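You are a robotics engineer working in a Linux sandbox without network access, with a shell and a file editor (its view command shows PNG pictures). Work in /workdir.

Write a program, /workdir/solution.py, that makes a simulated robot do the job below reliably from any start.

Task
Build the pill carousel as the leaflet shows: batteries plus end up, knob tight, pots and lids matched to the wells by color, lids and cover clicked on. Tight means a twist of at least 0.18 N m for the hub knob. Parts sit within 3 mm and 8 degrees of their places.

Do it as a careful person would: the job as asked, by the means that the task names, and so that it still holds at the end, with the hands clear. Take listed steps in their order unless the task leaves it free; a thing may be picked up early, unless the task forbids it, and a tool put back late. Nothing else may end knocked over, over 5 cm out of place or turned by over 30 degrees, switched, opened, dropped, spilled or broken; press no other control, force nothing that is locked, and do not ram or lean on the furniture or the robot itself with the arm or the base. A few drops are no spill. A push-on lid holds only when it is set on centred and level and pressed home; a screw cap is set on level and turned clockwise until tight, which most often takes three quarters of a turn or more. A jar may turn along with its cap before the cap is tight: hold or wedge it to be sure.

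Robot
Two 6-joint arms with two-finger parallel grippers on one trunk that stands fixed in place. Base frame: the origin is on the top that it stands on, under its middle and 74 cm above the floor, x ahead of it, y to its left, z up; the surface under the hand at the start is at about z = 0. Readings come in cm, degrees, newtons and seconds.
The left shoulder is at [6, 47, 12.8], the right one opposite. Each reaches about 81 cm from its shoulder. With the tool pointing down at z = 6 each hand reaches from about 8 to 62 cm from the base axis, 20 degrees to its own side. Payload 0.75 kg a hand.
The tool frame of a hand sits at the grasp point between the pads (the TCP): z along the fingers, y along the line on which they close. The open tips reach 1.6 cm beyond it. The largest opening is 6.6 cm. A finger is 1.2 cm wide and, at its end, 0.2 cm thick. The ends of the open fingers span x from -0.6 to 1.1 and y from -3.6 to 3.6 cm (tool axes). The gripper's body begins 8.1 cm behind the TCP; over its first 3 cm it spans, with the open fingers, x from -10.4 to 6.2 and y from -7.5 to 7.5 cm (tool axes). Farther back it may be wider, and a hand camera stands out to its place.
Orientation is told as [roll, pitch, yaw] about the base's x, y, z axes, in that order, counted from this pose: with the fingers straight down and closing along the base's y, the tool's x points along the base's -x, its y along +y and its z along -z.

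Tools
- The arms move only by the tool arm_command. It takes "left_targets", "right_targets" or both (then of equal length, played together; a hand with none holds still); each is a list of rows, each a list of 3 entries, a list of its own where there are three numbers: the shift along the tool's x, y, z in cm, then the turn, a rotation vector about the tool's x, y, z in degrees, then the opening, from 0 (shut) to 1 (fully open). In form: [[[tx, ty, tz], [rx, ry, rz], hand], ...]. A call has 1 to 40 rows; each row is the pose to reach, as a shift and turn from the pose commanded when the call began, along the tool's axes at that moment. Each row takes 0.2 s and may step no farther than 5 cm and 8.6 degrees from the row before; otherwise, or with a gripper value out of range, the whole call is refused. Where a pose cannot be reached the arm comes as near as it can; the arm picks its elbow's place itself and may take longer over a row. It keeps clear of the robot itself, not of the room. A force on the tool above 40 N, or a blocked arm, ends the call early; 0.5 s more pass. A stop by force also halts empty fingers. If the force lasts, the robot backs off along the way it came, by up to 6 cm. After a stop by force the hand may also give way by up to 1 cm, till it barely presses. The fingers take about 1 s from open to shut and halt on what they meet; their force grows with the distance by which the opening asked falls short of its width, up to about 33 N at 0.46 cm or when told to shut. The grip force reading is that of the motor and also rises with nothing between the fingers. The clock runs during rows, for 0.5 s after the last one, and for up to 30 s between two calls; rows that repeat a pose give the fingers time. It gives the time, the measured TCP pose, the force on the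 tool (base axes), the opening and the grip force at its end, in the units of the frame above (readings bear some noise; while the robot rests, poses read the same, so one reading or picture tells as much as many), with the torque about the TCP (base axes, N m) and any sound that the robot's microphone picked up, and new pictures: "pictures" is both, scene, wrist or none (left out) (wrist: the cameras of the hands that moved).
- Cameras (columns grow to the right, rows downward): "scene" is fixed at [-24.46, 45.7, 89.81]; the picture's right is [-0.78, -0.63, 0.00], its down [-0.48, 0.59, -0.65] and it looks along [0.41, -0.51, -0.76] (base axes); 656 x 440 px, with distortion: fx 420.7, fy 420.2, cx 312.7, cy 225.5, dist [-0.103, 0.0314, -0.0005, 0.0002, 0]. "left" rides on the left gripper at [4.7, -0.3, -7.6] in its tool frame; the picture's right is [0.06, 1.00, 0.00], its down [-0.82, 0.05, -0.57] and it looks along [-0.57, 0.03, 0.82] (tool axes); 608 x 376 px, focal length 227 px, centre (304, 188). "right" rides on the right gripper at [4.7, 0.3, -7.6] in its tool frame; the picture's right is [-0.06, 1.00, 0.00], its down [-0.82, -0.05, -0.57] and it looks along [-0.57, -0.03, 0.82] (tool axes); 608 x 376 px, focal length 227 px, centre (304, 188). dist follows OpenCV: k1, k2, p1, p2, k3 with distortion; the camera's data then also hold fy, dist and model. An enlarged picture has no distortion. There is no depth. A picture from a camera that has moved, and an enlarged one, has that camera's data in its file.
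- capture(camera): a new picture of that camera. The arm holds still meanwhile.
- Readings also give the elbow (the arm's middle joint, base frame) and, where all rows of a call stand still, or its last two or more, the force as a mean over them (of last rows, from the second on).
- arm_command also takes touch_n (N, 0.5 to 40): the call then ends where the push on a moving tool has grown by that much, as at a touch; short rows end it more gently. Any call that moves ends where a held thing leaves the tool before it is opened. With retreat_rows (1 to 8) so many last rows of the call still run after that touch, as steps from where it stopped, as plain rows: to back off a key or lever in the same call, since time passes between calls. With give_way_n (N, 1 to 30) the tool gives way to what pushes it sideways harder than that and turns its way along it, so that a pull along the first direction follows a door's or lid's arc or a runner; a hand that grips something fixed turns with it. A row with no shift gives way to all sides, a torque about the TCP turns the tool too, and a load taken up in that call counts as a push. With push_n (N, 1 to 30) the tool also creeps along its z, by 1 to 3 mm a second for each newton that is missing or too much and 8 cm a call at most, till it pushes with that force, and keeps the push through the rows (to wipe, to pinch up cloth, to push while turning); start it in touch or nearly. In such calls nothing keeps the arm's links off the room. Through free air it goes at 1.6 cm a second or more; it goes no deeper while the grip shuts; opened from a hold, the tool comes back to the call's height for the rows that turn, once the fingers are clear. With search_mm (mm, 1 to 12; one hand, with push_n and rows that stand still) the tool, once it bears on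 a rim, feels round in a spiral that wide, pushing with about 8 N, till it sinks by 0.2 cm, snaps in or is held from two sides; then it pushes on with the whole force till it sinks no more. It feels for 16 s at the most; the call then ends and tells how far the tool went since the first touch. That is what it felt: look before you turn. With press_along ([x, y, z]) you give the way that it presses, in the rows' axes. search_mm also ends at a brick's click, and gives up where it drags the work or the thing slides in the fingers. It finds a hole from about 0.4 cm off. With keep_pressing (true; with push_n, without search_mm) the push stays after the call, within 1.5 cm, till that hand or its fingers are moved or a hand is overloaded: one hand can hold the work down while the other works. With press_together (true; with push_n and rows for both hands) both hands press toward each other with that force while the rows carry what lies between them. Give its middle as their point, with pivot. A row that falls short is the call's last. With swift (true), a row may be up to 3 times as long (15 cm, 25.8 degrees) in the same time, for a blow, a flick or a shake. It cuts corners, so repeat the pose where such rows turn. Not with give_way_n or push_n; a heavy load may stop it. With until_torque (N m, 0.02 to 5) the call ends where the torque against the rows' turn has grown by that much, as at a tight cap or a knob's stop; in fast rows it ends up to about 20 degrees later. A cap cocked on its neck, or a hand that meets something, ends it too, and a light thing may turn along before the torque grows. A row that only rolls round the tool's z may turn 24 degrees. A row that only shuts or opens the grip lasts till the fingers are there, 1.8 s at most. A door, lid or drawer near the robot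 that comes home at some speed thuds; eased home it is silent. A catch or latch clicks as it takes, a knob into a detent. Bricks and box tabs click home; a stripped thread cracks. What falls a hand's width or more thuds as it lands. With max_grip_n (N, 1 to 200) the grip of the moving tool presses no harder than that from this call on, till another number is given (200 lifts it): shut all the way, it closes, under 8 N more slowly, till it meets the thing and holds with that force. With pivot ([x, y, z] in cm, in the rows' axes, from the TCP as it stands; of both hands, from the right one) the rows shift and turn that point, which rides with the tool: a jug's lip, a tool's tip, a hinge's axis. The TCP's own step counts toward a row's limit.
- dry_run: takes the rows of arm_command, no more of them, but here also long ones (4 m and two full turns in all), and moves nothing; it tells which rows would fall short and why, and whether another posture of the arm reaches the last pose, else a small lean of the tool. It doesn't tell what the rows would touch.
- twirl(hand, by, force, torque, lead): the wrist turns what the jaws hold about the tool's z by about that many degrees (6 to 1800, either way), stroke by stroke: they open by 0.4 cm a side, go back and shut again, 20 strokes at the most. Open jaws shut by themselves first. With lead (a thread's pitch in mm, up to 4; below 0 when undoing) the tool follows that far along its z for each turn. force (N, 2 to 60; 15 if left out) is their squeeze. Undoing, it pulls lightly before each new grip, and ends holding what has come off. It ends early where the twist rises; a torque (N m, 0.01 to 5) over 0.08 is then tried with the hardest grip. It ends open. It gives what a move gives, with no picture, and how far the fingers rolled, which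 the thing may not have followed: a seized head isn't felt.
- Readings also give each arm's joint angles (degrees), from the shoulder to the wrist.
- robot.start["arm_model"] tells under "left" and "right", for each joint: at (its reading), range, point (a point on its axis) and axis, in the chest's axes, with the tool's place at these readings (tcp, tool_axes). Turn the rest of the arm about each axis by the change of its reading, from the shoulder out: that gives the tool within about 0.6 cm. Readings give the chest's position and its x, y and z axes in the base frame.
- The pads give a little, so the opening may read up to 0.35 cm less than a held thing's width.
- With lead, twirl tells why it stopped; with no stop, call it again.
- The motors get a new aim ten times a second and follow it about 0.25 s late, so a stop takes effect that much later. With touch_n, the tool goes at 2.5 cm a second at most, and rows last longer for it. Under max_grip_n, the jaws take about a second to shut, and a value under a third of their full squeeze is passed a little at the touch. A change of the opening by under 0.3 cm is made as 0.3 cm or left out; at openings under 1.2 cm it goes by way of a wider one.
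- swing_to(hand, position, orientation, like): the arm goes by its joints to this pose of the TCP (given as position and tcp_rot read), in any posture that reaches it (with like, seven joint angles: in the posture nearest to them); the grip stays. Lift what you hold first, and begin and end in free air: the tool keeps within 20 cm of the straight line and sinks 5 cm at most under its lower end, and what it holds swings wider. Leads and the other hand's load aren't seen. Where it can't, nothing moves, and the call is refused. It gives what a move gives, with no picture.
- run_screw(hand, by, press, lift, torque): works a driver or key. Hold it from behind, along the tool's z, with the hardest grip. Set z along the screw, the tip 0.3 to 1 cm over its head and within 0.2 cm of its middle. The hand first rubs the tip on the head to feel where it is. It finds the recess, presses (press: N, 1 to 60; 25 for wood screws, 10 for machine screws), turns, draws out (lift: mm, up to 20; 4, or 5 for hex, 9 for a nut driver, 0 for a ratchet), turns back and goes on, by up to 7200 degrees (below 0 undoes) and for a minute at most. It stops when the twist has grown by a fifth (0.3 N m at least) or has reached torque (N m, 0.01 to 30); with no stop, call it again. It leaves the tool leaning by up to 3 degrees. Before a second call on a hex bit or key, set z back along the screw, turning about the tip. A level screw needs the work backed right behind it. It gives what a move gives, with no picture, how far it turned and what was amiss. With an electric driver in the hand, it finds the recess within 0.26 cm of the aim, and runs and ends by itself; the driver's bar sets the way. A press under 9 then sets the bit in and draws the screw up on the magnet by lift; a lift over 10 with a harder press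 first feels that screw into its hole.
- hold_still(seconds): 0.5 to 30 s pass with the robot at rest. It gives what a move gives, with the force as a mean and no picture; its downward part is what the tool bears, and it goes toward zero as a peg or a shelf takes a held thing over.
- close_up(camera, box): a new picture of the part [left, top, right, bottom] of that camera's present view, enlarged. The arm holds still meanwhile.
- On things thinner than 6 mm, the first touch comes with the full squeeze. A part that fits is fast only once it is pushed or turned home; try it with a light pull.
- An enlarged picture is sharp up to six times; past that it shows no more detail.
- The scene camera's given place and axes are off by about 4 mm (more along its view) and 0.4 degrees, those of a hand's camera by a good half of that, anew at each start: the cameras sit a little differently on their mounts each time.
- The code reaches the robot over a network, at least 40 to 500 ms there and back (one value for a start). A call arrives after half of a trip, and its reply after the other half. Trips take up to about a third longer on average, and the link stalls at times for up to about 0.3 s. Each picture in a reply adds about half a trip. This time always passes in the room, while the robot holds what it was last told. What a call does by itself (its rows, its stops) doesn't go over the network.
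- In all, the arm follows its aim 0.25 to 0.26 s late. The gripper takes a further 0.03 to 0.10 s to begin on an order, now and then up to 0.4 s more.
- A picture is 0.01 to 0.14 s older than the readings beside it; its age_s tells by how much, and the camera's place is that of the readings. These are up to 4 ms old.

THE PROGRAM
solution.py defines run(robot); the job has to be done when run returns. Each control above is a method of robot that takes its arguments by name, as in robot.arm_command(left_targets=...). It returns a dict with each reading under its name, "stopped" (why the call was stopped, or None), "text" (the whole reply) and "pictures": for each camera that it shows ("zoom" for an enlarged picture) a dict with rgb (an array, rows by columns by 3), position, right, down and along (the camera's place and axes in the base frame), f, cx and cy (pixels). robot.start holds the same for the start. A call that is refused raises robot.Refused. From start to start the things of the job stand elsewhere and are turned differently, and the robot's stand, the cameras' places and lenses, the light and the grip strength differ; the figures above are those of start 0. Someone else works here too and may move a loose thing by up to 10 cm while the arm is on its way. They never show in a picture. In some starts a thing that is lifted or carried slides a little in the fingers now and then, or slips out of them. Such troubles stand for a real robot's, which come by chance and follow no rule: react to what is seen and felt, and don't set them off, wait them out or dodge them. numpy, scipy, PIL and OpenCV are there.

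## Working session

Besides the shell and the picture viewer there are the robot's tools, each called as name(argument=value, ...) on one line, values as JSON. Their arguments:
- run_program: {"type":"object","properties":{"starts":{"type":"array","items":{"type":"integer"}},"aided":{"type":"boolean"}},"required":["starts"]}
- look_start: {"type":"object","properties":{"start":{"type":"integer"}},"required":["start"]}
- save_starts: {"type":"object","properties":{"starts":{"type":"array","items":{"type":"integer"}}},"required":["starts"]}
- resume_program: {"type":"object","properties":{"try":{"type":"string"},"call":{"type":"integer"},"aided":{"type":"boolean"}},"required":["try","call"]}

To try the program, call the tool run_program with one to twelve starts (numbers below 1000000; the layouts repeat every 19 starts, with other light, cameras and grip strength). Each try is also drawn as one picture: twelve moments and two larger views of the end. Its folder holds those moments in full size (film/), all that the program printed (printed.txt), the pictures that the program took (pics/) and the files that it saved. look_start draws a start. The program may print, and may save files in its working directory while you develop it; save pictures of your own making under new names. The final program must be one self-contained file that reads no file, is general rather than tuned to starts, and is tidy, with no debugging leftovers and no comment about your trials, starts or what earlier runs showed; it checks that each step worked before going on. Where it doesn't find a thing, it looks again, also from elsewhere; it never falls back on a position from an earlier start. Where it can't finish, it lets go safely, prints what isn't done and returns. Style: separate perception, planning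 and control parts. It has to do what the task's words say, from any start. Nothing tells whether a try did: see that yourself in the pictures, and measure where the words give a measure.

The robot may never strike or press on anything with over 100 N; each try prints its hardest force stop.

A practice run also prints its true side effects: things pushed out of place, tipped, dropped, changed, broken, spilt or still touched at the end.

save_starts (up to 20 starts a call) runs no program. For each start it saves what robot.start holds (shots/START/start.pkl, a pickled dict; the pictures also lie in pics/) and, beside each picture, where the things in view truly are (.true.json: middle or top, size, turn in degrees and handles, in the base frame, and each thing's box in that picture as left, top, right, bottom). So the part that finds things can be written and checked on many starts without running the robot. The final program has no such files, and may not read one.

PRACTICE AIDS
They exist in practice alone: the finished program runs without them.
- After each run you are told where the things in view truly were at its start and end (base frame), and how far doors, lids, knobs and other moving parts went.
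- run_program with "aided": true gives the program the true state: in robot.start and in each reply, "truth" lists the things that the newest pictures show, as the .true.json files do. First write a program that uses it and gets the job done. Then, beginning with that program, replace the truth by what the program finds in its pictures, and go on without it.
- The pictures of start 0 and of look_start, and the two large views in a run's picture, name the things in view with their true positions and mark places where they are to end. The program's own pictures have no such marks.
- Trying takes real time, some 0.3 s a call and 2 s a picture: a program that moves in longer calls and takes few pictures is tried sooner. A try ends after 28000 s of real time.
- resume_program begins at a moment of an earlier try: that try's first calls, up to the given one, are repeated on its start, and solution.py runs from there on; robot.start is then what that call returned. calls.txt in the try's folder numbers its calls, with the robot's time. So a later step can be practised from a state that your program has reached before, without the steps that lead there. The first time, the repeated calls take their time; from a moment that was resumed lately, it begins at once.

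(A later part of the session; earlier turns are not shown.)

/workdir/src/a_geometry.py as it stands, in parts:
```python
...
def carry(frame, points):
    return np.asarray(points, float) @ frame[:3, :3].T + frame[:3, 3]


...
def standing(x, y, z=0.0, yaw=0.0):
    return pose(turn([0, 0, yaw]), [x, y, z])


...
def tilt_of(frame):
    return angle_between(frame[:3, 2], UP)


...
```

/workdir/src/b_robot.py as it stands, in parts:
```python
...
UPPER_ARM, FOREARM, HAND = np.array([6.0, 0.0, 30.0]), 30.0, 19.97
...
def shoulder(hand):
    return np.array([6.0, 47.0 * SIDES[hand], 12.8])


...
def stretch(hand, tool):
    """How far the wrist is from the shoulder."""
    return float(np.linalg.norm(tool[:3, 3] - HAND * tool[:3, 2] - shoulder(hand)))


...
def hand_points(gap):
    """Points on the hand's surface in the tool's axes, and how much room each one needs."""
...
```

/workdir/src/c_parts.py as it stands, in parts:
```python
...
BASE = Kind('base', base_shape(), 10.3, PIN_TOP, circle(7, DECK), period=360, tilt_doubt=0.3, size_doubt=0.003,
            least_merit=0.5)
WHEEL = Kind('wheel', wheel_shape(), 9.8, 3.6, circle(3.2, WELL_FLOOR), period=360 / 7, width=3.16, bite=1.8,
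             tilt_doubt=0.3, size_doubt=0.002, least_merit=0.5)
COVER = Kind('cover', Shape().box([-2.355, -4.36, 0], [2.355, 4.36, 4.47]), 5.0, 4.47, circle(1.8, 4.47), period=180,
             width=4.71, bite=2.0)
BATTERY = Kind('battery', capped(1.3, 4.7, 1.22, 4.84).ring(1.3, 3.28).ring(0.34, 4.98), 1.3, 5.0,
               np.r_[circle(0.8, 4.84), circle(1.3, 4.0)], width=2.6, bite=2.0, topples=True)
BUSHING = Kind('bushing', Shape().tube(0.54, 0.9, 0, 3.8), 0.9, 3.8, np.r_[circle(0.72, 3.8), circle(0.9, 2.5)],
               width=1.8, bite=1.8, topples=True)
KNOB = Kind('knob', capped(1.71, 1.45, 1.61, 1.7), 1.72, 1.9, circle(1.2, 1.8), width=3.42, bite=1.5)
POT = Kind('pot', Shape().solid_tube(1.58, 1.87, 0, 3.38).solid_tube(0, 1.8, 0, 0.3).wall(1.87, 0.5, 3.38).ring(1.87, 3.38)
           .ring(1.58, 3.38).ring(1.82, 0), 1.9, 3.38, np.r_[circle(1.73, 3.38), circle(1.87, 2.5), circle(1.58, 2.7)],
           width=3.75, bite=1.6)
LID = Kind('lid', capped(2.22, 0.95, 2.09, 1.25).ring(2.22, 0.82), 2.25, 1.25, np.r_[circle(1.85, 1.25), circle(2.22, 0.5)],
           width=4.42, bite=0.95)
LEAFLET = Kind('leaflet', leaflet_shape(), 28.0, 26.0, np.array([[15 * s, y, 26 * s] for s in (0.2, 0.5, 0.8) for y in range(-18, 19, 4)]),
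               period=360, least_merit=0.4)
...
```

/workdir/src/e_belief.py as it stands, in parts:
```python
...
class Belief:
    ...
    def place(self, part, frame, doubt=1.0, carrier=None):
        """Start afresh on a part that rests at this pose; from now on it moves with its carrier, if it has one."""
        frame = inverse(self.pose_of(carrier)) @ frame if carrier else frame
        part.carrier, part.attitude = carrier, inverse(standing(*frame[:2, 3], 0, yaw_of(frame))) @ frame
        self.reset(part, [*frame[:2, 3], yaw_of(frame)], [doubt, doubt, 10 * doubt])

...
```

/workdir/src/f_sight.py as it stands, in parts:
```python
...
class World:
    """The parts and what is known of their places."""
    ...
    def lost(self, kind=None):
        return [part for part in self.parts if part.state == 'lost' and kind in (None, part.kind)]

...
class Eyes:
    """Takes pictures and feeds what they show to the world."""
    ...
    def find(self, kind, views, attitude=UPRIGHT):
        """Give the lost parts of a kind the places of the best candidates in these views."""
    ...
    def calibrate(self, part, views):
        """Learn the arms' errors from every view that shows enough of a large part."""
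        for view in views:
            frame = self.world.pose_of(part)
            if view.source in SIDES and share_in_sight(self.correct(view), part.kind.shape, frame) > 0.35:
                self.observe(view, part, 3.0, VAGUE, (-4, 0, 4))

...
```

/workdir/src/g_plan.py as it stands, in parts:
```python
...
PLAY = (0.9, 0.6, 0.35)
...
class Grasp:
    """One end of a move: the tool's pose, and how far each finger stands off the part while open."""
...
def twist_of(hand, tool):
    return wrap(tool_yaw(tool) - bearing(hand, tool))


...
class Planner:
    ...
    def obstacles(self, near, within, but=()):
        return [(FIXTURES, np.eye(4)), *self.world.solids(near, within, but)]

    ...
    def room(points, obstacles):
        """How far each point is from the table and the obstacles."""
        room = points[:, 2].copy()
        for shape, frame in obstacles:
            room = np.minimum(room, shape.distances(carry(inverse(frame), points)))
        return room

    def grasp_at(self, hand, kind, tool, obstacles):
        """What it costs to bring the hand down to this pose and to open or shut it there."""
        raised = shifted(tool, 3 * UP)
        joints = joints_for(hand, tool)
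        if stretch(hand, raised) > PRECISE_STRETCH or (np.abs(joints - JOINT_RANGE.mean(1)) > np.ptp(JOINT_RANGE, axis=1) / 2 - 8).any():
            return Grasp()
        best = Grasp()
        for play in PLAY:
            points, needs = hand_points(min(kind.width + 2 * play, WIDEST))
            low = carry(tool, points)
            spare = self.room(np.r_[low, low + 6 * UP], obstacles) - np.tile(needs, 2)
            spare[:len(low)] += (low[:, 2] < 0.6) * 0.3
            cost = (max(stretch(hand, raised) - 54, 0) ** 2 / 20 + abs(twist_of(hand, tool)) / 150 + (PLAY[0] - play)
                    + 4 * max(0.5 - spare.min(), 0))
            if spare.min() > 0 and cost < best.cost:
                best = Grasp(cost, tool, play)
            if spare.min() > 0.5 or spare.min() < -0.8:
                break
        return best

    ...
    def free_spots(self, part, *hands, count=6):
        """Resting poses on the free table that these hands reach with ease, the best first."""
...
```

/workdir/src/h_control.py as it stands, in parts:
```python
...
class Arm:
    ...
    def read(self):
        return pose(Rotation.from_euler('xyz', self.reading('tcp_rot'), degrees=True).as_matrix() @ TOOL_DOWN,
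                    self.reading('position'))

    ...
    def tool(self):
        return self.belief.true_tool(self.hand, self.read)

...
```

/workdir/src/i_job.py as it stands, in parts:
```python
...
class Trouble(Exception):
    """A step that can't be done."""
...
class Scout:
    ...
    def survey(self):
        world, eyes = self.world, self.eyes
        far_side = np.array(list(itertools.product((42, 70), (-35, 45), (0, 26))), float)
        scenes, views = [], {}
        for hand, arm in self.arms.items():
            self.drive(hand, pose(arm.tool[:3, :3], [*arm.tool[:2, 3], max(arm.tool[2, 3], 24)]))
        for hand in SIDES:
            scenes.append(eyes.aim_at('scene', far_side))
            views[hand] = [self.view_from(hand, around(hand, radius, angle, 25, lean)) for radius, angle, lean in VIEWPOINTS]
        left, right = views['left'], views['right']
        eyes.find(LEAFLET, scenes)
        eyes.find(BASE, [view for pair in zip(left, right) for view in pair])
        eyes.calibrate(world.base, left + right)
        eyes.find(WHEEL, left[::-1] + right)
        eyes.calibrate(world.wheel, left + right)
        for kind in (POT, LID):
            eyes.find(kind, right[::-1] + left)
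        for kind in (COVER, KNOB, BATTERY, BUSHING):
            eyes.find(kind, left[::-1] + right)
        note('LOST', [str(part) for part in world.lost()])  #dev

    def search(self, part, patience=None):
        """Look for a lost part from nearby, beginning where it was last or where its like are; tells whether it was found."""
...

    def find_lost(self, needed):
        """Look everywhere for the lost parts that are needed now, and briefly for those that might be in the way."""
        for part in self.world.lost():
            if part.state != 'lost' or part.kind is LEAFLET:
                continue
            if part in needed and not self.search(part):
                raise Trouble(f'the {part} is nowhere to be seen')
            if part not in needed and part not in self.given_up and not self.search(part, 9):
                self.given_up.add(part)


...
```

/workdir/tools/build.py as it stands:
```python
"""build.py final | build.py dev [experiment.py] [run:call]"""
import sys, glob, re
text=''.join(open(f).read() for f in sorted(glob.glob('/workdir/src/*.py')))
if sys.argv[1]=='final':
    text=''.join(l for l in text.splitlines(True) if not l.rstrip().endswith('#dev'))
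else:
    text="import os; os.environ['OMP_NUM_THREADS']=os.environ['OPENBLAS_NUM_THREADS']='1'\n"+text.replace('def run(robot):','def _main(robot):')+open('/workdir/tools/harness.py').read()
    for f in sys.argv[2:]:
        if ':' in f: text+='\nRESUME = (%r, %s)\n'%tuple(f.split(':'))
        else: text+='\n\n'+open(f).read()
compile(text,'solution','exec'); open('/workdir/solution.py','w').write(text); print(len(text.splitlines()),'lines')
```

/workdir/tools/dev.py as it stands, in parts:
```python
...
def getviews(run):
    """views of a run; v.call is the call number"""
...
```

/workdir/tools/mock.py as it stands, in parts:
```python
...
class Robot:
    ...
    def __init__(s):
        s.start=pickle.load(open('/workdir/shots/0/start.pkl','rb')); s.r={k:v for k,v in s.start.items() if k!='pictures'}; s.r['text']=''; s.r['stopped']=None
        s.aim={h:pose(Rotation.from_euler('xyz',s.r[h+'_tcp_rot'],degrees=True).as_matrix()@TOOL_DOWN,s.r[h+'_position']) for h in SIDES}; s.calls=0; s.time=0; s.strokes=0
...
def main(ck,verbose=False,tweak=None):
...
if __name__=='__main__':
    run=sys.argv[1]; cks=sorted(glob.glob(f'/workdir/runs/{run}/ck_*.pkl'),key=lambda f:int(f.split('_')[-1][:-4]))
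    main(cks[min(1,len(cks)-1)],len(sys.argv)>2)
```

```bash
cd /workdir && sed -i "/dev abort/d" src/i_job.py && python tools/build.py dev && cat > tools/worlds.py <<'EOF'
"""offline survey of recorded scans -> view/world_L.pkl (checkpoint format), then mock run"""
from mock import *
from types import SimpleNamespace as NS
for run in sys.argv[1:]:
    L=int(run.split('start')[1])%19; f=f'/workdir/view/world_{L}.pkl'
    if not os.path.exists(f):
        G['note']=lambda *a:None
        V=getviews('/workdir/runs/'+run); W=World(); E=Eyes(NS(robot=NS(start={'pictures':{}})),W); wr=[v for v in V if v.source!='scene']
        E.find(LEAFLET,[v for v in V if v.source=='scene']); E.find(BASE,wr[5:7]+wr[13:15]+wr[:5]+wr[7:13]); E.calibrate(W.base,wr); E.find(WHEEL,wr); E.calibrate(W.wheel,wr)
        for k in (POT,LID): E.find(k,wr[::-1])
        for k in (COVER,BATTERY,KNOB,BUSHING): E.find(k,wr)
        if W.lost(BATTERY): E.find(BATTERY,wr,BATTERY.lying)
        print(run,'lost',[str(p) for p in W.lost()])
        for p in W.lost():
            if p.kind is LEAFLET: continue
            W.belief.place(p,standing(30,0)); W.belief.place(p,Planner(W).free_spots(p,'right' if p.colour else 'left')[-1]); p.state='loose'
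        index=lambda p:None if p is None else W.parts.index(p)
        pickle.dump(dict(mean=W.belief.mean,spread=W.belief.spread,slots={k if isinstance(k,str) else index(k):v for k,v in W.belief.slots.items()},parts=[{k:index(v) if k=='carrier' else v for k,v in vars(p).items() if k!='kind'} for p in W.parts]),open(f,'wb'))
    print('LAYOUT',L,flush=True)
    try: main(f)
    except Exception: traceback.print_exc()
    sys.stdout.flush()
EOF
cd tools && (OMP_NUM_THREADS=1 OPENBLAS_NUM_THREADS=1 nohup nice -n 19 python worlds.py 007_start16 006_start8 006_start5 006_start{0,1,2,3,4,6,7,9} 007_start13 007_start14 007_start17 > ../view/worlds.txt 2>&1 &); sleep 200; cat ../view/worlds.txt | cut -c1-250
```

```text
2143 lines
007_start16 lost []
LAYOUT 16
   tight route -1.1
   tight route -1.0
   tight route -0.2
   tight route -0.2
   tight route -0.1
INSPECT [] [-0. -0.  5.]
INSPECT [] [-0. -0.  0.]
calls 452 time 979 cpu 43 moves 33 leans [('battery', 60), ('red pot', 20)] max cost 5.9 left []
006_start8 lost ['orange pot', 'yellow pot', 'green pot', 'blue pot', 'yellow lid', 'purple lid', 'battery', 'bushing']
LAYOUT 8
   tight route -0.2
INSPECT [] [-0. -0.  5.]
INSPECT [] [-0. -0.  0.]
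calls 340 time 690 cpu 28 moves 23 leans [('battery', 20), ('bushing', 20), ('wheel', 20)] max cost 4.5 left []
```

```bash
cd /workdir/tools && cat > m1.py <<'EOF'
from mock import *
route=Planner.route
def r2(s,hand,start,goal,gap,load=None):
    path=route(s,hand,start,goal,gap,load)
    points, needs = hand_points(gap)
    if load is not None: points, needs = np.r_[points, load], np.r_[needs, np.full(len(load), 0.1)]
    obs=s.obstacles(start[:3,3],80)
    sp=np.array([(s.room(carry(t,points),obs)-needs).min() for t in path])
    if sp[2:-2].size and sp[2:-2].min()<1.0:
        k=2+sp[2:-2].argmin(); j=(s.room(carry(path[k],points),obs)-needs).argmin()
        print('  route',start[:3,3],round(180-tilt_of(start)),goal[:3,3],round(180-tilt_of(goal)),'spare',sp[::2],'pt',points[j],'at',carry(path[k],points[j]))
    return path
Planner.route=r2
main(f'/workdir/view/world_{sys.argv[1]}.pkl',True)
EOF
python m1.py 16 2>&1 | cut -c1-420 | head -30
```

```text
MOVE battery left cost 0.1 lean 0.0 twist -4.5 4.2 play 0.9 0.9 stop None
MOVE battery left cost 0.5 lean 60.0 twist -17.7 -46.9 play 0.9 0.9 stop [18.  28.5]
   tight route -1.1
  route [11.72 32.07  2.32] 30 [18.21 29.5   5.92] 60 spare [-0.1   2.61  4.96  4.96  4.96  4.96  5.6   6.31  7.1   7.97  8.98  8.09  6.23  4.41  2.71  0.57  0.49  0.49  0.49  0.49] pt [  7.5  -7.5 -11. ] at [13.65 44.05 15.01]
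MOVE battery left cost 0.3 lean 0.0 twist 0.0 30.4 play 0.9 0.9 stop None
   tight route -1.0
  route [18.21 29.5   9.27] 60 [18.1  28.33 11.2 ] 0 spare [ 0.49  0.49  0.49  0.59  2.66  4.71  6.97  9.4  11.45 13.66 11.08  8.5   5.94] pt [  7.5  -7.5 -11. ] at [13.64 44.05 11.02]
   tight route -0.2
MOVE cover left cost 0.8 lean 0.0 twist 61.1 62.1 play 0.9 0.9 stop None
MOVE bushing left cost 0.1 lean 0.0 twist 7.2 -6.9 play 0.9 0.9 stop None
MOVE wheel left cost 0.4 lean 0.0 twist -28.7 37.9 play 0.9 0.9 stop None
MOVE knob left cost 0.1 lean 0.0 twist -1.9 -6.9 play 0.9 0.9 stop None
MOVE green pot right cost 3.3 lean 0.0 twist 7.3 -4.0 play 0.9 0.9 stop [15.   4.5]
MOVE green pot left cost 0.3 lean 0.0 twist 4.1 29.2 play 0.9 0.9 stop None
MOVE yellow pot right cost 3.2 lean 0.0 twist 3.0 -4.0 play 0.9 0.9 stop [15.   4.5]
MOVE yellow pot left cost 0.2 lean 0.0 twist 4.0 -14.6 play 0.9 0.9 stop None
MOVE orange pot right cost 3.3 lean 0.0 twist -3.8 -4.0 play 0.9 0.9 stop [15.   4.5]
MOVE orange pot left cost 0.3 lean 0.0 twist 4.0 23.3 play 0.9 0.9 stop None
MOVE red pot left cost 3.3 lean 20.0 twist -80.5 76.6 play 0.9 0.9 stop None
  route [25.81 19.98 11.12] 0 [10.79 -1.99  9.39] 20 spare [3.31 3.08 2.86 3.62 4.58 3.09 3.39 2.41 1.37 0.96 0.68] pt [-10.4   -5.62  -8.1 ] at [ 2.83  1.75 20.52]
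   tight route -0.2
  route [10.79 -1.99  3.29] 20 [22.92 15.02  9.24] 20 spare [-0.1   0.68  0.68  1.45  2.56  3.7   3.7   3.7   3.7   3.58  2.41  1.9   1.9   1.69] pt [-10.4   -5.62  -8.1 ] at [ 2.57  1.62 17.46]
MOVE pink pot left cost 0.8 lean 0.0 twist -13.9 -28.3 play 0.9 0.9 stop None
MOVE purple pot right cost 3.2 lean 0.0 twist -6.6 -4.0 play 0.9 0.9 stop [15.  -4.5]
  route [ 10.42 -17.5    3.48] 0 [15.05 -4.31  5.48] 0 spare [-0.1  0.1  0.5  0.9  1.3  1.7  1.9] pt [ 2.07 -0.3   3.48] at [ 10.62 -18.26   0.2 ]
MOVE purple pot left cost 0.1 lean 0.0 twist 4.1 -3.6 play 0.9 0.9 stop None
MOVE blue pot right cost 4.7 lean 0.0 twist 6.3 -4.0 play 0.9 0.9 stop [15.  -4.5]
MOVE blue pot left cost 1.7 lean 0.0 twist 4.1 4.4 play 0.9 0.3 stop None
MOVE green lid right cost 3.7 lean 0.0 twist 6.0 -4.0 play 0.9 0.9 stop [15.  -4.5]
MOVE green lid left cost 0.7 lean 0.0 twist 4.1 -15.6 play 0.9 0.3 stop None
```

```bash
cd /workdir && python - <<'EOF'
f='src/g_plan.py'; s=open(f).read()
s=s.replace('''            return Grasp()
        best = Grasp()
''','''            return Grasp()
        cramp = max(18 - np.linalg.norm((tool[:3, 3] - HAND * tool[:3, 2] - shoulder(hand))[:2]), 0)
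        strain = max(stretch(hand, raised) - 54, 0) ** 2 / 20 + cramp ** 2 / 20 + abs(twist_of(hand, tool)) / 150
        best = Grasp()
''')
s=s.replace('''            cost = (max(stretch(hand, raised) - 54, 0) ** 2 / 20 + abs(twist_of(hand, tool)) / 150 + (PLAY[0] - play)
                    + 4 * max(0.5 - spare.min(), 0))
''','''            cost = strain + PLAY[0] - play + 4 * max(0.5 - spare.min(), 0)
''')
open(f,'w').write(s)
EOF
cd tools; python m1.py 16 2>&1 | cut -c1-420 | head -8; cat ../view/worlds.txt | cut -c1-250 | grep -v INSPECT
```

```text
MOVE battery left cost 0.1 lean 0.0 twist -4.5 4.2 play 0.9 0.9 stop None
MOVE battery left cost 0.5 lean 60.0 twist -17.7 62.4 play 0.9 0.9 stop [18.  28.5]
MOVE battery left cost 0.3 lean 0.0 twist -0.0 30.4 play 0.9 0.9 stop None
   tight route -0.2
MOVE cover left cost 0.8 lean 0.0 twist 61.1 62.1 play 0.9 0.9 stop None
MOVE bushing left cost 0.1 lean 0.0 twist 7.2 -6.9 play 0.9 0.9 stop None
MOVE wheel left cost 0.4 lean 0.0 twist -28.7 37.9 play 0.9 0.9 stop None
MOVE knob left cost 0.1 lean 0.0 twist -1.9 -6.9 play 0.9 0.9 stop None
007_start16 lost []
LAYOUT 16
   tight route -1.1
   tight route -1.0
   tight route -0.2
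   tight route -0.2
   tight route -0.1
calls 452 time 979 cpu 43 moves 33 leans [('battery', 60), ('red pot', 20)] max cost 5.9 left []
006_start8 lost ['orange pot', 'yellow pot', 'green pot', 'blue pot', 'yellow lid', 'purple lid', 'battery', 'bushing']
LAYOUT 8
   tight route -0.2
calls 340 time 690 cpu 28 moves 23 leans [('battery', 20), ('bushing', 20), ('wheel', 20)] max cost 4.5 left []
006_start5 lost ['orange pot', 'purple lid']
LAYOUT 5
calls 321 time 645 cpu 38 moves 21 leans [('wheel', 28)] max cost 4.2 left []
Traceback (most recent call last):
  File "/workdir/tools/worlds.py", line 9, in <module>
    E.find(LEAFLET,[v for v in V if v.source=='scene']); E.find(BASE,wr[5:7]+wr[13:15]+wr[:5]+wr[7:13]); E.calibrate(W.base,wr); E.find(WHEEL,wr); E.calibrate(W.wheel,wr)
                                                                                                         ~~~~~~~~~~~^^^^^^^^^^^
  File "/workdir/src/f_sight.py", line 223, in calibrate
    frame = self.world.pose_of(part)
  File "/workdir/src/f_sight.py", line 67, in pose_of
    return self.belief.pose_of(part)
           ~~~~~~~~~~~~~~~~~~~^^^^^^
  File "/workdir/src/e_belief.py", line 66, in pose_of
    x, y, yaw = self.state(part)
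                ~~~~~~~~~~^^^^^^
  File "/workdir/src/e_belief.py", line 35, in state
    return self.mean[self.slots[key]]
                     ~~~~~~~~~~^^^^^
KeyError: <src.Part object at 0x7f4d5e5ccbb0>
```

```bash
cd /workdir && python - <<'EOF'
f='src/i_job.py'; s=open(f).read()
s=s.replace('''        eyes.find(BASE, [view for pair in zip(left, right) for view in pair])
        eyes.calibrate(world.base, left + right)
        eyes.find(WHEEL, left[::-1] + right)
        eyes.calibrate(world.wheel, left + right)
''','''        for part, order in ((world.base, [view for pair in zip(left, right) for view in pair]), (world.wheel, left[::-1] + right)):
            eyes.find(part.kind, order)
            self.require(part)
            eyes.calibrate(part, left + right)
''')
a=s.index("    def find_lost(self, needed):"); b=s.index("\n\n# ====",a)
s=s[:a]+'''    def require(self, part):
        if part.state == 'lost' and not self.search(part):
            raise Trouble(f'the {part} is nowhere to be seen')

    def find_lost(self, needed):
        """Look everywhere for the lost parts that are needed now, and briefly for those that might be in the way."""
        for part in self.world.lost():
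            if part in needed:
                self.require(part)
            elif part.state == 'lost' and part not in self.given_up | {self.world.leaflet} and not self.search(part, 9):
                self.given_up.add(part)
'''+s[b:]
open(f,'w').write(s)
f='tools/worlds.py'; s=open(f).read()
s=s.replace("E.calibrate(W.base,wr); E.find(WHEEL,wr); E.calibrate(W.wheel,wr)","\n        if W.lost(BASE): continue\n        E.calibrate(W.base,wr); E.find(WHEEL,wr)\n        if W.lost(WHEEL): continue\n        E.calibrate(W.wheel,wr)")
open(f,'w').write(s)
EOF
python tools/build.py dev; cd tools; (OMP_NUM_THREADS=1 OPENBLAS_NUM_THREADS=1 nohup nice -n 19 python worlds.py 006_start{0,1,2,3,4,6,7,9} 007_start13 007_start14 007_start17 > ../view/worlds.txt 2>&1 &)
```

```text
2146 lines
```

run_program(starts=[35,27,24,30])

```text
start 35: the program ran to its end; ended at 1755 s after 698 calls; force stops 0; side effects: none; picture: runs/017_start35/film.png
truly, at the start (base frame, cm): carousel base middle [27.7, 12.0, 3.5], turned -90.0 degrees; battery middle [7.8, 19.6, 2.5], turned 159.0 degrees; pill pot middle [10.2, -1.9, 1.7], turned 41.0 degrees; pill pot middle [4.7, -29.8, 1.7], turned -31.0 degrees; pill pot middle [24.5, -30.0, 1.7], turned -73.0 degrees; pill pot middle [16.6, -32.8, 1.7], turned 131.0 degrees; pill pot middle [25.7, -19.8, 1.7], turned -112.0 degrees; pill pot middle [10.1, -17.5, 1.7], turned 144.0 degrees; pill pot middle [19.0, -6.3, 1.7], turned -178.0 degrees; brass bushing middle [10.5, 11.5, 1.9], turned -152.0 degrees; day wheel middle [43.5, 57.3, 1.8], turned -89.0 degrees; pill pot lid middle [34.2, -31.8, 0.6], turned -99.0 degrees; pill pot lid middle [40.8, -18.1, 0.6], turned -103.0 degrees; pill pot lid middle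 [31.4, -8.1, 0.6], turned -68.0 degrees; pill pot lid middle [33.5, -24.6, 0.6], turned -84.0 degrees; pill pot lid middle [43.7, -9.1, 0.6], turned -175.0 degrees
truly, at the end (base frame, cm): carousel base middle [27.7, 12.0, 3.5], turned -90.0 degrees; pill pot middle [22.7, 15.2, 4.5], turned -140.0 degrees; pill pot middle [25.3, 20.2, 4.5], turned -1.0 degrees; pill pot middle [30.6, 21.3, 4.5], turned -15.0 degrees; pill pot middle [35.0, 17.9, 4.5], turned -94.0 degrees; pill pot middle [34.9, 12.3, 4.5], turned -141.0 degrees; pill pot middle [30.5, 8.9, 4.5], turned 163.0 degrees; pill pot middle [25.1, 10.1, 4.5], turned -179.0 degrees; day wheel middle [29.2, 15.1, 4.2], turned -91.0 degrees; pill pot lid middle [22.7, 15.2, 5.9], turned -71.0 degrees; pill pot lid middle [25.3, 20.2, 5.9], turned -29.0 degrees; pill pot lid middle [30.6, 21.3, 5.9], turned -7.0 degrees; pill pot lid middle [35.0, 17.9, 5.9], turned -41.0 degrees; pill pot lid middle [34.9, 12.3, 5.9], turned 64.0 degrees; pill pot lid middle [30.5, 8.9, 5.9], turned -94.0 degrees; pill pot lid middle [25.1, 10.1, 5.9], turned 7.0 degrees
The carousel is built.

start 27: the program ran to its end; ended at 695 s after 299 calls; force stops 0; side effects: none; picture: runs/017_start27/film.png
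truly, at the start (base frame, cm): carousel base middle [32.5, -14.1, 3.5], turned -90.0 degrees; battery middle [30.5, 38.4, 2.5], turned 121.0 degrees; battery middle [13.0, 31.0, 2.5], turned 100.0 degrees; pill pot middle [9.0, -21.4, 1.7], turned -177.0 degrees; pill pot middle [18.6, -54.8, 1.7], turned -15.0 degrees; pill pot middle [29.8, -52.4, 1.7], turned -113.0 degrees; pill pot middle [12.2, -34.1, 1.7], turned -179.0 degrees; pill pot middle [23.4, -45.0, 1.7], turned -114.0 degrees; pill pot middle [22.6, -36.0, 1.7], turned -88.0 degrees; pill pot middle [30.8, -32.7, 1.7], turned -167.0 degrees; brass bushing middle [22.8, 5.5, 1.9], turned -119.0 degrees; day wheel middle [39.6, 14.9, 1.8], turned -62.0 degrees; pill pot lid middle [47.8, -58.2, 0.6], turned -95.0 degrees; pill pot lid middle [47.7, -41.1, 0.6], turned -105.0 degrees; pill pot lid middle [38.0, -32.5, 0.6], turned -102.0 degrees; pill pot lid middle [38.6, -49.9, 0.6], turned -81.0 degrees
truly, at the end (base frame, cm): carousel base middle [32.5, -14.1, 3.5], turned -90.0 degrees; pill pot middle [9.0, -21.4, 1.7], turned -177.0 degrees; pill pot middle [18.6, -54.8, 1.7], turned -15.0 degrees; pill pot middle [29.8, -52.4, 1.7], turned -113.0 degrees; pill pot middle [12.2, -34.1, 1.7], turned -179.0 degrees; pill pot middle [23.4, -45.0, 1.7], turned -114.0 degrees; pill pot middle [22.6, -36.0, 1.7], turned -88.0 degrees; pill pot middle [30.8, -32.7, 1.7], turned -167.0 degrees; brass bushing middle [34.0, -10.9, 4.3], turned -150.0 degrees; day wheel middle [36.7, 15.6, 1.8], turned 45.0 degrees; pill pot lid middle [47.8, -58.2, 0.6], turned -95.0 degrees; pill pot lid middle [47.7, -41.1, 0.6], turned -105.0 degrees; pill pot lid middle [38.0, -32.5, 0.6], turned -102.0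 degrees; pill pot lid middle [38.6, -49.9, 0.6], turned -81.0 degrees; pill pot lid middle [48.0, -33.9, 0.6], turned 152.0 degrees; pill pot lid middle [56.3, -44.1, 0.6], turned -16.0 degrees
Stopped: the wheel could not be fitted. Not fitted: wheel, knob, green pot, yellow pot, orange pot, red pot, pink pot, purple pot, blue pot, green lid, yellow lid, orange lid, red lid, pink lid, purple lid, blue lid.

start 24: the program ran to its end; ended at 686 s after 266 calls; force stops 0; side effects: none; picture: runs/017_start24/film.png
truly, at the start (base frame, cm): carousel base middle [37.6, -5.8, 3.5], turned 87.0 degrees; battery middle [24.1, 43.3, 2.5], turned 3.0 degrees; battery middle [17.9, 35.4, 2.5], turned -162.0 degrees; pill pot middle [25.1, -26.7, 1.7], turned 163.0 degrees; pill pot middle [28.1, -47.8, 1.7], turned -58.0 degrees; pill pot middle [31.6, -39.6, 1.7], turned -86.0 degrees; pill pot middle [22.8, -38.4, 1.7], turned 3.0 degrees; pill pot middle [31.2, -32.0, 1.7], turned -83.0 degrees; pill pot middle [6.0, -18.7, 1.7], turned -108.0 degrees; pill pot middle [31.0, -26.0, 1.7], turned -90.0 degrees; brass bushing middle [21.1, -16.6, 1.9], turned 76.0 degrees; day wheel middle [39.1, 25.6, 1.8], turned -61.0 degrees; pill pot lid middle [36.9, -50.4, 0.6], turned 46.0 degrees; pill pot lid middle [53.5, -31.2, 0.6], turned -113.0 degrees; pill pot lid middle [36.8, -23.7, 0.6], turned 92.0 degrees; pill pot lid middle [38.0, -41.9, 0.6], turned -92.0 degrees
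truly, at the end (base frame, cm): carousel base middle [37.6, -5.8, 3.5], turned 87.0 degrees; pill pot middle [25.1, -26.7, 1.7], turned 163.0 degrees; pill pot middle [28.1, -47.8, 1.7], turned -58.0 degrees; pill pot middle [31.6, -39.6, 1.7], turned -86.0 degrees; pill pot middle [22.8, -38.4, 1.7], turned 3.0 degrees; pill pot middle [31.2, -32.0, 1.7], turned -83.0 degrees; pill pot middle [6.0, -18.7, 1.7], turned -108.0 degrees; pill pot middle [31.0, -26.0, 1.7], turned -90.0 degrees; brass bushing middle [35.9, -8.8, 4.3], turned 72.0 degrees; day wheel middle [37.9, 25.2, 1.8], turned 56.0 degrees; pill pot lid middle [36.9, -50.4, 0.6], turned 46.0 degrees; pill pot lid middle [53.5, -31.2, 0.6], turned -113.0 degrees; pill pot lid middle [36.8, -23.7, 0.6], turned 92.0 degrees; pill pot lid middle [38.0, -41.9, 0.6], turned -92.0 degrees; pill pot lid middle [45.8, -24.1, 0.6], turned 11.0 degrees; pill pot lid middle [54.9, -41.1, 0.6], turned 53.0 degrees
Stopped: the wheel could not be fitted. Not fitted: wheel, knob, green pot, yellow pot, orange pot, red pot, pink pot, purple pot, blue pot, green lid, yellow lid, orange lid, red lid, pink lid, purple lid, blue lid.

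start 30: the program ran to its end; ended at 571 s after 264 calls; force stops 0; side effects: none; picture: runs/017_start30/film.png
truly, at the start (base frame, cm): carousel base middle [31.4, 7.8, 3.5], turned -79.0 degrees; battery middle [24.0, 59.2, 2.5], turned -108.0 degrees; battery middle [21.3, 30.9, 2.5], turned 89.0 degrees; pill pot middle [23.7, -12.5, 1.7], turned 113.0 degrees; pill pot middle [17.1, -33.2, 1.7], turned -1.0 degrees; pill pot middle [26.9, -30.7, 1.7], turned -75.0 degrees; pill pot middle [7.0, -20.3, 1.7], turned -60.0 degrees; pill pot middle [29.8, -24.4, 1.7], turned -99.0 degrees; pill pot middle [15.2, -23.6, 1.7], turned -29.0 degrees; pill pot middle [31.2, -13.0, 1.7], turned 162.0 degrees; brass bushing middle [34.3, 28.0, 1.9], turned 62.0 degrees; day wheel middle [49.4, 41.1, 1.8], turned -177.0 degrees; pill pot lid middle [35.0, -36.2, 0.6], turned 85.0 degrees; pill pot lid middle [55.6, -20.5, 0.6], turned -105.0 degrees; pill pot lid middle [38.5, -29.4, 0.6], turned -79.0 degrees; pill pot lid middle [47.9, -16.0, 0.6], turned 3.0 degrees
truly, at the end (base frame, cm): carousel base middle [31.4, 7.8, 3.5], turned -79.0 degrees; battery middle [33.0, -2.6, 4.9], turned 70.0 degrees; pill pot middle [23.7, -12.5, 1.7], turned 113.0 degrees; pill pot middle [17.1, -33.2, 1.7], turned -1.0 degrees; pill pot middle [26.9, -30.7, 1.7], turned -75.0 degrees; pill pot middle [7.0, -20.3, 1.7], turned -60.0 degrees; pill pot middle [29.8, -24.4, 1.7], turned -99.0 degrees; pill pot middle [15.2, -23.6, 1.7], turned -29.0 degrees; pill pot middle [31.2, -13.0, 1.7], turned 162.0 degrees; brass bushing middle [32.3, 11.2, 4.3], turned 43.0 degrees; day wheel middle [32.4, 11.2, 4.2], turned -79.0 degrees; pill pot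 lid middle [35.0, -36.2, 0.6], turned 85.0 degrees; pill pot lid middle [55.6, -20.5, 0.6], turned -105.0 degrees; pill pot lid middle [41.0, -11.8, 0.6], turned -88.0 degrees; pill pot lid middle [38.5, -29.4, 0.6], turned -79.0 degrees; pill pot lid middle [47.9, -16.0, 0.6], turned 3.0 degrees
Stopped: the knob could not be fitted. Not fitted: knob, green pot, yellow pot, orange pot, red pot, pink pot, purple pot, blue pot, green lid, yellow lid, orange lid, red lid, pink lid, purple lid, blue lid.
```

```bash
cd /workdir; for r in 27 24 30 35; do echo "== $r"; grep "MOVE\|MISHAP\|SEARCH\|LOST\|STOPPED\|INSPECT\|END" runs/017_start$r/notes.txt | cut -c1-150 | awk -v r=$r 'r!=35 || !/MOVE/' | head -42; done; grep -v INSPECT view/worlds.txt | cut -c1-220
```

```text
== 27
[44 p20 328s] LOST []
[44 p20 330s] MOVE battery left cost 3.09 lean 0.00 twist 4.64 2.35 play 0.90 0.90 stop [16.5 -3. ]
[47 p21 347s] MISHAP the battery is not where it was 
[48 p21 348s] SEARCH battery [31.59 37.82]
[51 p22 352s] MOVE battery left cost 3.06 lean 0.00 twist 0.98 2.35 play 0.90 0.90 stop [16.5 -3. ]
[62 p24 368s] MOVE battery right cost 0.04 lean 0.00 twist -1.91 3.97 play 0.90 0.90 stop None
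[80 p28 395s] MOVE battery left cost 3.10 lean 0.00 twist 3.23 2.35 play 0.90 0.90 stop [16.5 -3. ]
[92 p30 414s] MOVE battery right cost 0.06 lean 0.00 twist -2.19 -6.88 play 0.90 0.90 stop None
[110 p34 447s] MOVE cover left cost 4.32 lean 0.00 twist 9.03 75.45 play 0.90 0.90 stop [18.  0.]
[122 p36 467s] MOVE cover right cost 0.76 lean 0.00 twist -75.59 -38.49 play 0.90 0.90 stop None
[148 p40 513s] MOVE bushing right cost 0.53 lean 0.00 twist 3.47 -7.42 play 0.90 0.90 stop None
[165 p44 545s] MOVE wheel left cost 3.27 lean 28.00 twist 10.64 3.17 play 0.90 0.90 stop None
[177 p47 572s] MISHAP the base was not where it had been 
[179 p47 576s] MOVE wheel left cost 0.47 lean 27.60 twist False 2.64 play 0.00 0.90 stop None
[185 p49 595s] MISHAP the base was not where it had been 
[187 p49 598s] MOVE wheel left cost 0.48 lean 27.59 twist False 2.63 play 0.00 0.90 stop None
[193 p51 617s] MISHAP the base was not where it had been 
[195 p51 620s] MOVE wheel left cost 0.80 lean 27.57 twist False 120.32 play 0.00 0.90 stop [37.5 15. ]
[202 p52 638s] MOVE wheel left cost 4.03 lean 28.00 twist 120.67 2.73 play 0.90 0.90 stop None
[212 p55 660s] MISHAP the base was not where it had been 
[214 p55 663s] MOVE wheel left cost 0.48 lean 27.51 twist False 2.85 play 0.00 0.90 stop None
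[220 p57 680s] MISHAP the base was not where it had been 
[222 p57 683s] MOVE wheel left cost 0.48 lean 27.50 twist False 2.84 play 0.00 0.90 stop None
[228 p59 701s] MISHAP the base was not where it had been 
[230 p59 704s] MOVE wheel left cost 0.80 lean 27.49 twist False 120.53 play 0.00 0.90 stop [37.5 15. ]
[237 p60 721s] MOVE wheel left cost 4.03 lean 28.00 twist 120.73 2.70 play 0.90 0.90 stop None
[247 p63 744s] MISHAP the base was not where it had been 
[249 p63 748s] MOVE wheel left cost 0.50 lean 27.61 twist False 3.02 play 0.00 0.90 stop None
[255 p65 769s] MISHAP the base was not where it had been 
[257 p65 772s] MOVE wheel left cost 0.50 lean 27.60 twist False 2.98 play 0.00 0.90 stop None
[263 p67 792s] MISHAP the base was not where it had been 
[265 p67 795s] MOVE wheel left cost 0.80 lean 27.60 twist False 120.61 play 0.00 0.90 stop [37.5 15. ]
[272 p68 812s] MOVE wheel left cost 4.03 lean 28.00 twist 120.60 2.66 play 0.90 0.90 stop None
[282 p71 835s] MISHAP the base was not where it had been 
[284 p71 839s] MOVE wheel left cost 0.50 lean 27.47 twist False 2.78 play 0.00 0.90 stop None
[290 p73 860s] MISHAP the base was not where it had been 
[299 p73 879s] END cpu 205.95
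== 24
[44 p20 177s] LOST []
[44 p20 179s] MOVE battery left cost 0.28 lean 0.00 twist -3.71 3.96 play 0.90 0.90 stop None
[65 p24 227s] MOVE battery left cost 0.34 lean 0.00 twist -0.35 37.21 play 0.90 0.90 stop None
[87 p28 266s] MOVE cover left cost 0.51 lean 0.00 twist 16.81 50.66 play 0.90 0.90 stop None
[114 p32 319s] MOVE bushing right cost 0.06 lean 0.00 twist -3.83 4.87 play 0.90 0.90 stop None
[131 p36 351s] MOVE wheel left cost 4.23 lean 28.00 twist -148.27 28.81 play 0.90 0.90 stop None
[144 p39 384s] MISHAP the base was not where it had been 
[146 p39 387s] MOVE wheel left cost 0.53 lean 27.45 twist False 28.77 play 0.00 0.90 stop None
[152 p41 407s] MISHAP the base was not where it had been 
[154 p41 411s] MOVE wheel left cost 0.53 lean 27.45 twist False 28.66 play 0.00 0.90 stop None
[160 p43 431s] MISHAP the base was not where it had been 
[162 p43 435s] MOVE wheel left cost 0.20 lean 27.47 twist False -30.74 play 0.00 0.90 stop [37.5 25.5]
[169 p44 454s] MOVE wheel left cost 3.20 lean 20.00 twist -60.34 -1.06 play 0.90 0.90 stop None
[179 p47 481s] MISHAP the base was not where it had been 
[181 p47 484s] MOVE wheel left cost 0.87 lean 19.57 twist False -1.24 play 0.00 0.90 stop None
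[187 p49 504s] MISHAP the base was not where it had been 
[189 p49 508s] MOVE wheel left cost 0.89 lean 19.53 twist False -1.31 play 0.00 0.90 stop None
[195 p51 531s] MISHAP the base was not where it had been 
[197 p51 536s] MOVE wheel left cost 0.40 lean 19.52 twist False -60.51 play 0.00 0.90 stop [37.5 25.5]
[204 p52 555s] MOVE wheel left cost 3.20 lean 20.00 twist -60.54 -1.07 play 0.90 0.90 stop None
[214 p55 578s] MISHAP the base was not where it had been 
[216 p55 582s] MOVE wheel left cost 0.83 lean 19.71 twist False -1.40 play 0.00 0.90 stop None
[222 p57 601s] MISHAP the base was not where it had been 
[224 p57 605s] MOVE wheel left cost 0.83 lean 19.69 twist False -1.38 play 0.00 0.90 stop None
[230 p59 625s] MISHAP the base was not where it had been 
[232 p59 629s] MOVE wheel left cost 0.40 lean 19.68 twist False -60.72 play 0.00 0.90 stop [37.5 25.5]
[239 p60 646s] MOVE wheel left cost 3.20 lean 20.00 twist -60.57 1.77 play 0.90 0.90 stop None
[249 p63 669s] MISHAP the base was not where it had been 
[251 p63 672s] MOVE wheel left cost 0.87 lean 19.64 twist False 1.54 play 0.00 0.90 stop None
[257 p65 692s] MISHAP the base was not where it had been 
[266 p65 711s] END cpu 87.27
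== 30
[44 p20 195s] LOST ['purple lid']
[44 p20 195s] SEARCH purple lid [ 42.29 -23.13]
[50 p23 219s] MOVE battery left cost 1.19 lean 10.00 twist 1.05 -3.00 play 0.90 0.90 stop None
[72 p27 257s] MOVE battery left cost 2.27 lean 10.00 twist -3.74 53.43 play 0.90 0.90 stop None
[94 p31 307s] MOVE cover left cost 2.85 lean 10.00 twist -10.95 -109.39 play 0.90 0.90 stop None
[118 p35 350s] MOVE bushing left cost 0.05 lean 0.00 twist 3.62 4.28 play 0.90 0.90 stop None
[134 p39 376s] MOVE wheel left cost 0.95 lean 0.00 twist -78.84 64.21 play 0.90 0.90 stop None
[152 p43 413s] MOVE knob left cost 0.03 lean 0.00 twist 0.36 4.26 play 0.90 0.90 stop None
[160 p45 428s] MISHAP the knob has slid in the fingers 
[162 p45 432s] MOVE knob left cost 0.44 lean 6.32 twist False 0.04 play 0.00 0.90 stop [25.5 36. ]
[168 p46 444s] MOVE knob left cost 0.03 lean 0.00 twist -0.20 4.26 play 0.90 0.90 stop None
[175 p48 457s] MISHAP the knob has slid in the fingers 
[177 p48 461s] MOVE knob left cost 0.46 lean 6.17 twist False -0.07 play 0.00 0.90 stop [25.5 36. ]
[183 p49 472s] MOVE knob left cost 0.03 lean 0.00 twist -0.21 4.26 play 0.90 0.90 stop None
[192 p51 490s] MISHAP the knob has slid in the fingers 
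[194 p51 494s] MOVE knob left cost 0.25 lean 6.22 twist False -0.19 play 0.00 0.90 stop [25.5 36. ]
[200 p52 505s] MOVE knob left cost 0.03 lean 0.00 twist 0.04 4.26 play 0.90 0.90 stop None
[208 p54 520s] MISHAP the knob has slid in the fingers 
[210 p54 525s] MOVE knob left cost 0.21 lean 6.00 twist False -0.23 play 0.00 0.90 stop [25.5 36. ]
[216 p55 538s] MOVE knob left cost 0.03 lean 0.00 twist 0.44 4.26 play 0.90 0.90 stop None
[223 p57 552s] MISHAP the knob has slid in the fingers 
[225 p57 555s] MOVE knob left cost 0.41 lean 6.34 twist False -0.24 play 0.00 0.90 stop [25.5 36. ]
[231 p58 566s] MOVE knob left cost 0.03 lean 0.00 twist -0.24 4.26 play 0.90 0.90 stop None
[239 p60 581s] MISHAP the knob has slid in the fingers 
[241 p60 585s] MOVE knob left cost 0.33 lean 6.29 twist False -0.18 play 0.00 0.90 stop [25.5 36. ]
[247 p61 594s] MOVE knob left cost 0.03 lean 0.00 twist -0.29 4.26 play 0.90 0.90 stop None
[255 p63 609s] MISHAP the knob has slid in the fingers 
[257 p63 612s] MOVE knob left cost 0.22 lean 6.55 twist False -0.19 play 0.00 0.90 stop [25.5 36. ]
[264 p64 625s] END cpu 96.37
== 35
[44 p20 221s] LOST []
[63 p25 272s] MISHAP the battery is not where it was 
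[64 p25 274s] SEARCH battery [11.39 32.45]
[150 p44 475s] MISHAP the wheel has slid in the fingers 
[225 p50 669s] STOPPED stopped in row 12 (left hand): the torque grew by the amount asked; the commanded pose is now the measured one
[248 p54 717s] MISHAP the green pot is not where it was 
[249 p54 719s] SEARCH green pot [15.26  4.6 ]
[653 p128 1665s] MISHAP the fingers missed the blue lid heard: snap
[655 p128 1667s] SEARCH blue lid [44.14 -9.03]
[697 p136 1768s] INSPECT [] [-0.01 -0.06 -1.05]
[698 p136 1772s] END cpu 247.19
006_start1 lost ['green pot', 'cover', 'knob', 'bushing']
LAYOUT 1
Traceback (most recent call last):
  File "/workdir/tools/mock.py", line 50, in main
    try: job.build()
         ~~~~~~~~~^^
  File "/workdir/src/i_job.py", line 478, in build
    self.install(part, seat)
    ~~~~~~~~~~~~^^^^^^^^^^^^
  File "/workdir/src/i_job.py", line 430, in install
    self.advance(part, seat)
    ~~~~~~~~~~~~^^^^^^^^^^^^
  File "/workdir/src/i_job.py", line 414, in advance
    raise Trouble(f'no hand gets the {part} to its place')
src.Trouble: no hand gets the orange lid to its place
calls 281 time 595 cpu 37 moves 20 leans [('yellow pot', 20)] max cost 3.7 left ['orange lid', 'red lid', 'pink lid', 'purple lid', 'blue lid']
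006_start6 lost ['red pot', 'orange pot', 'green lid', 'battery', 'battery', 'bushing']
LAYOUT 6
   tight route -0.2
calls 379 time 797 cpu 44 moves 26 leans [('cover', 20), ('orange pot', 20), ('blue pot', 28), ('blue lid', 20)] max cost 6.0 left []
006_start7 lost ['orange pot', 'green pot', 'blue pot', 'purple lid', 'battery']
LAYOUT 7
   tight route -0.2
calls 342 time 698 cpu 41 moves 23 leans [('battery', 28), ('battery', 20), ('cover', 20)] max cost 7.7 left []
006_start9 lost ['orange pot', 'blue pot', 'battery']
LAYOUT 9
Traceback (most recent call last):
  File "/workdir/tools/mock.py", line 50, in main
    try: job.build()
         ~~~~~~~~~^^
  File "/workdir/src/i_job.py", line 478, in build
    self.install(part, seat)
    ~~~~~~~~~~~~^^^^^^^^^^^^
  File "/workdir/src/i_job.py", line 430, in install
    self.advance(part, seat)
    ~~~~~~~~~~~~^^^^^^^^^^^^
  File "/workdir/src/i_job.py", line 414, in advance
    raise Trouble(f'no hand gets the {part} to its place')
src.Trouble: no hand gets the blue lid to its place
   tight route -0.2
calls 355 time 753 cpu 54 moves 25 leans [('red pot', 20), ('blue pot', 20)] max cost 4.6 left ['blue lid']
007_start13 lost []
LAYOUT 13
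calls 323 time 667 cpu 39 moves 21 leans [('battery', 28), ('battery', 20), ('cover', 28)] max cost 4.3 left []
007_start14 lost ['green pot']
LAYOUT 14
   tight route -0.3
calls 387 time 821 cpu 61 moves 27 leans [('battery', 20), ('cover', 20), ('blue pot', 20)] max cost 6.1 left []
007_start17 lost ['leaflet']
LAYOUT 17
Traceback (most recent call last):
  File "/workdir/tools/mock.py", line 50, in main
    try: job.build()
         ~~~~~~~~~^^
  File "/workdir/src/i_job.py", line 478, in build
    self.install(part, seat)
    ~~~~~~~~~~~~^^^^^^^^^^^^
  File "/workdir/src/i_job.py", line 430, in install
    self.advance(part, seat)
    ~~~~~~~~~~~~^^^^^^^^^^^^
  File "/workdir/src/i_job.py", line 414, in advance
    raise Trouble(f'no hand gets the {part} to its place')
src.Trouble: no hand gets the battery to its place
calls 15 time 31 cpu 2 moves 1 leans [] max cost 1.5 left ['battery', 'cover', 'bushing', 'wheel', 'knob', 'green pot', 'yellow pot', 'orange pot', 'red pot', 'pink pot', 'purple pot', 'blue pot', 'green lid', 'yellow li
```

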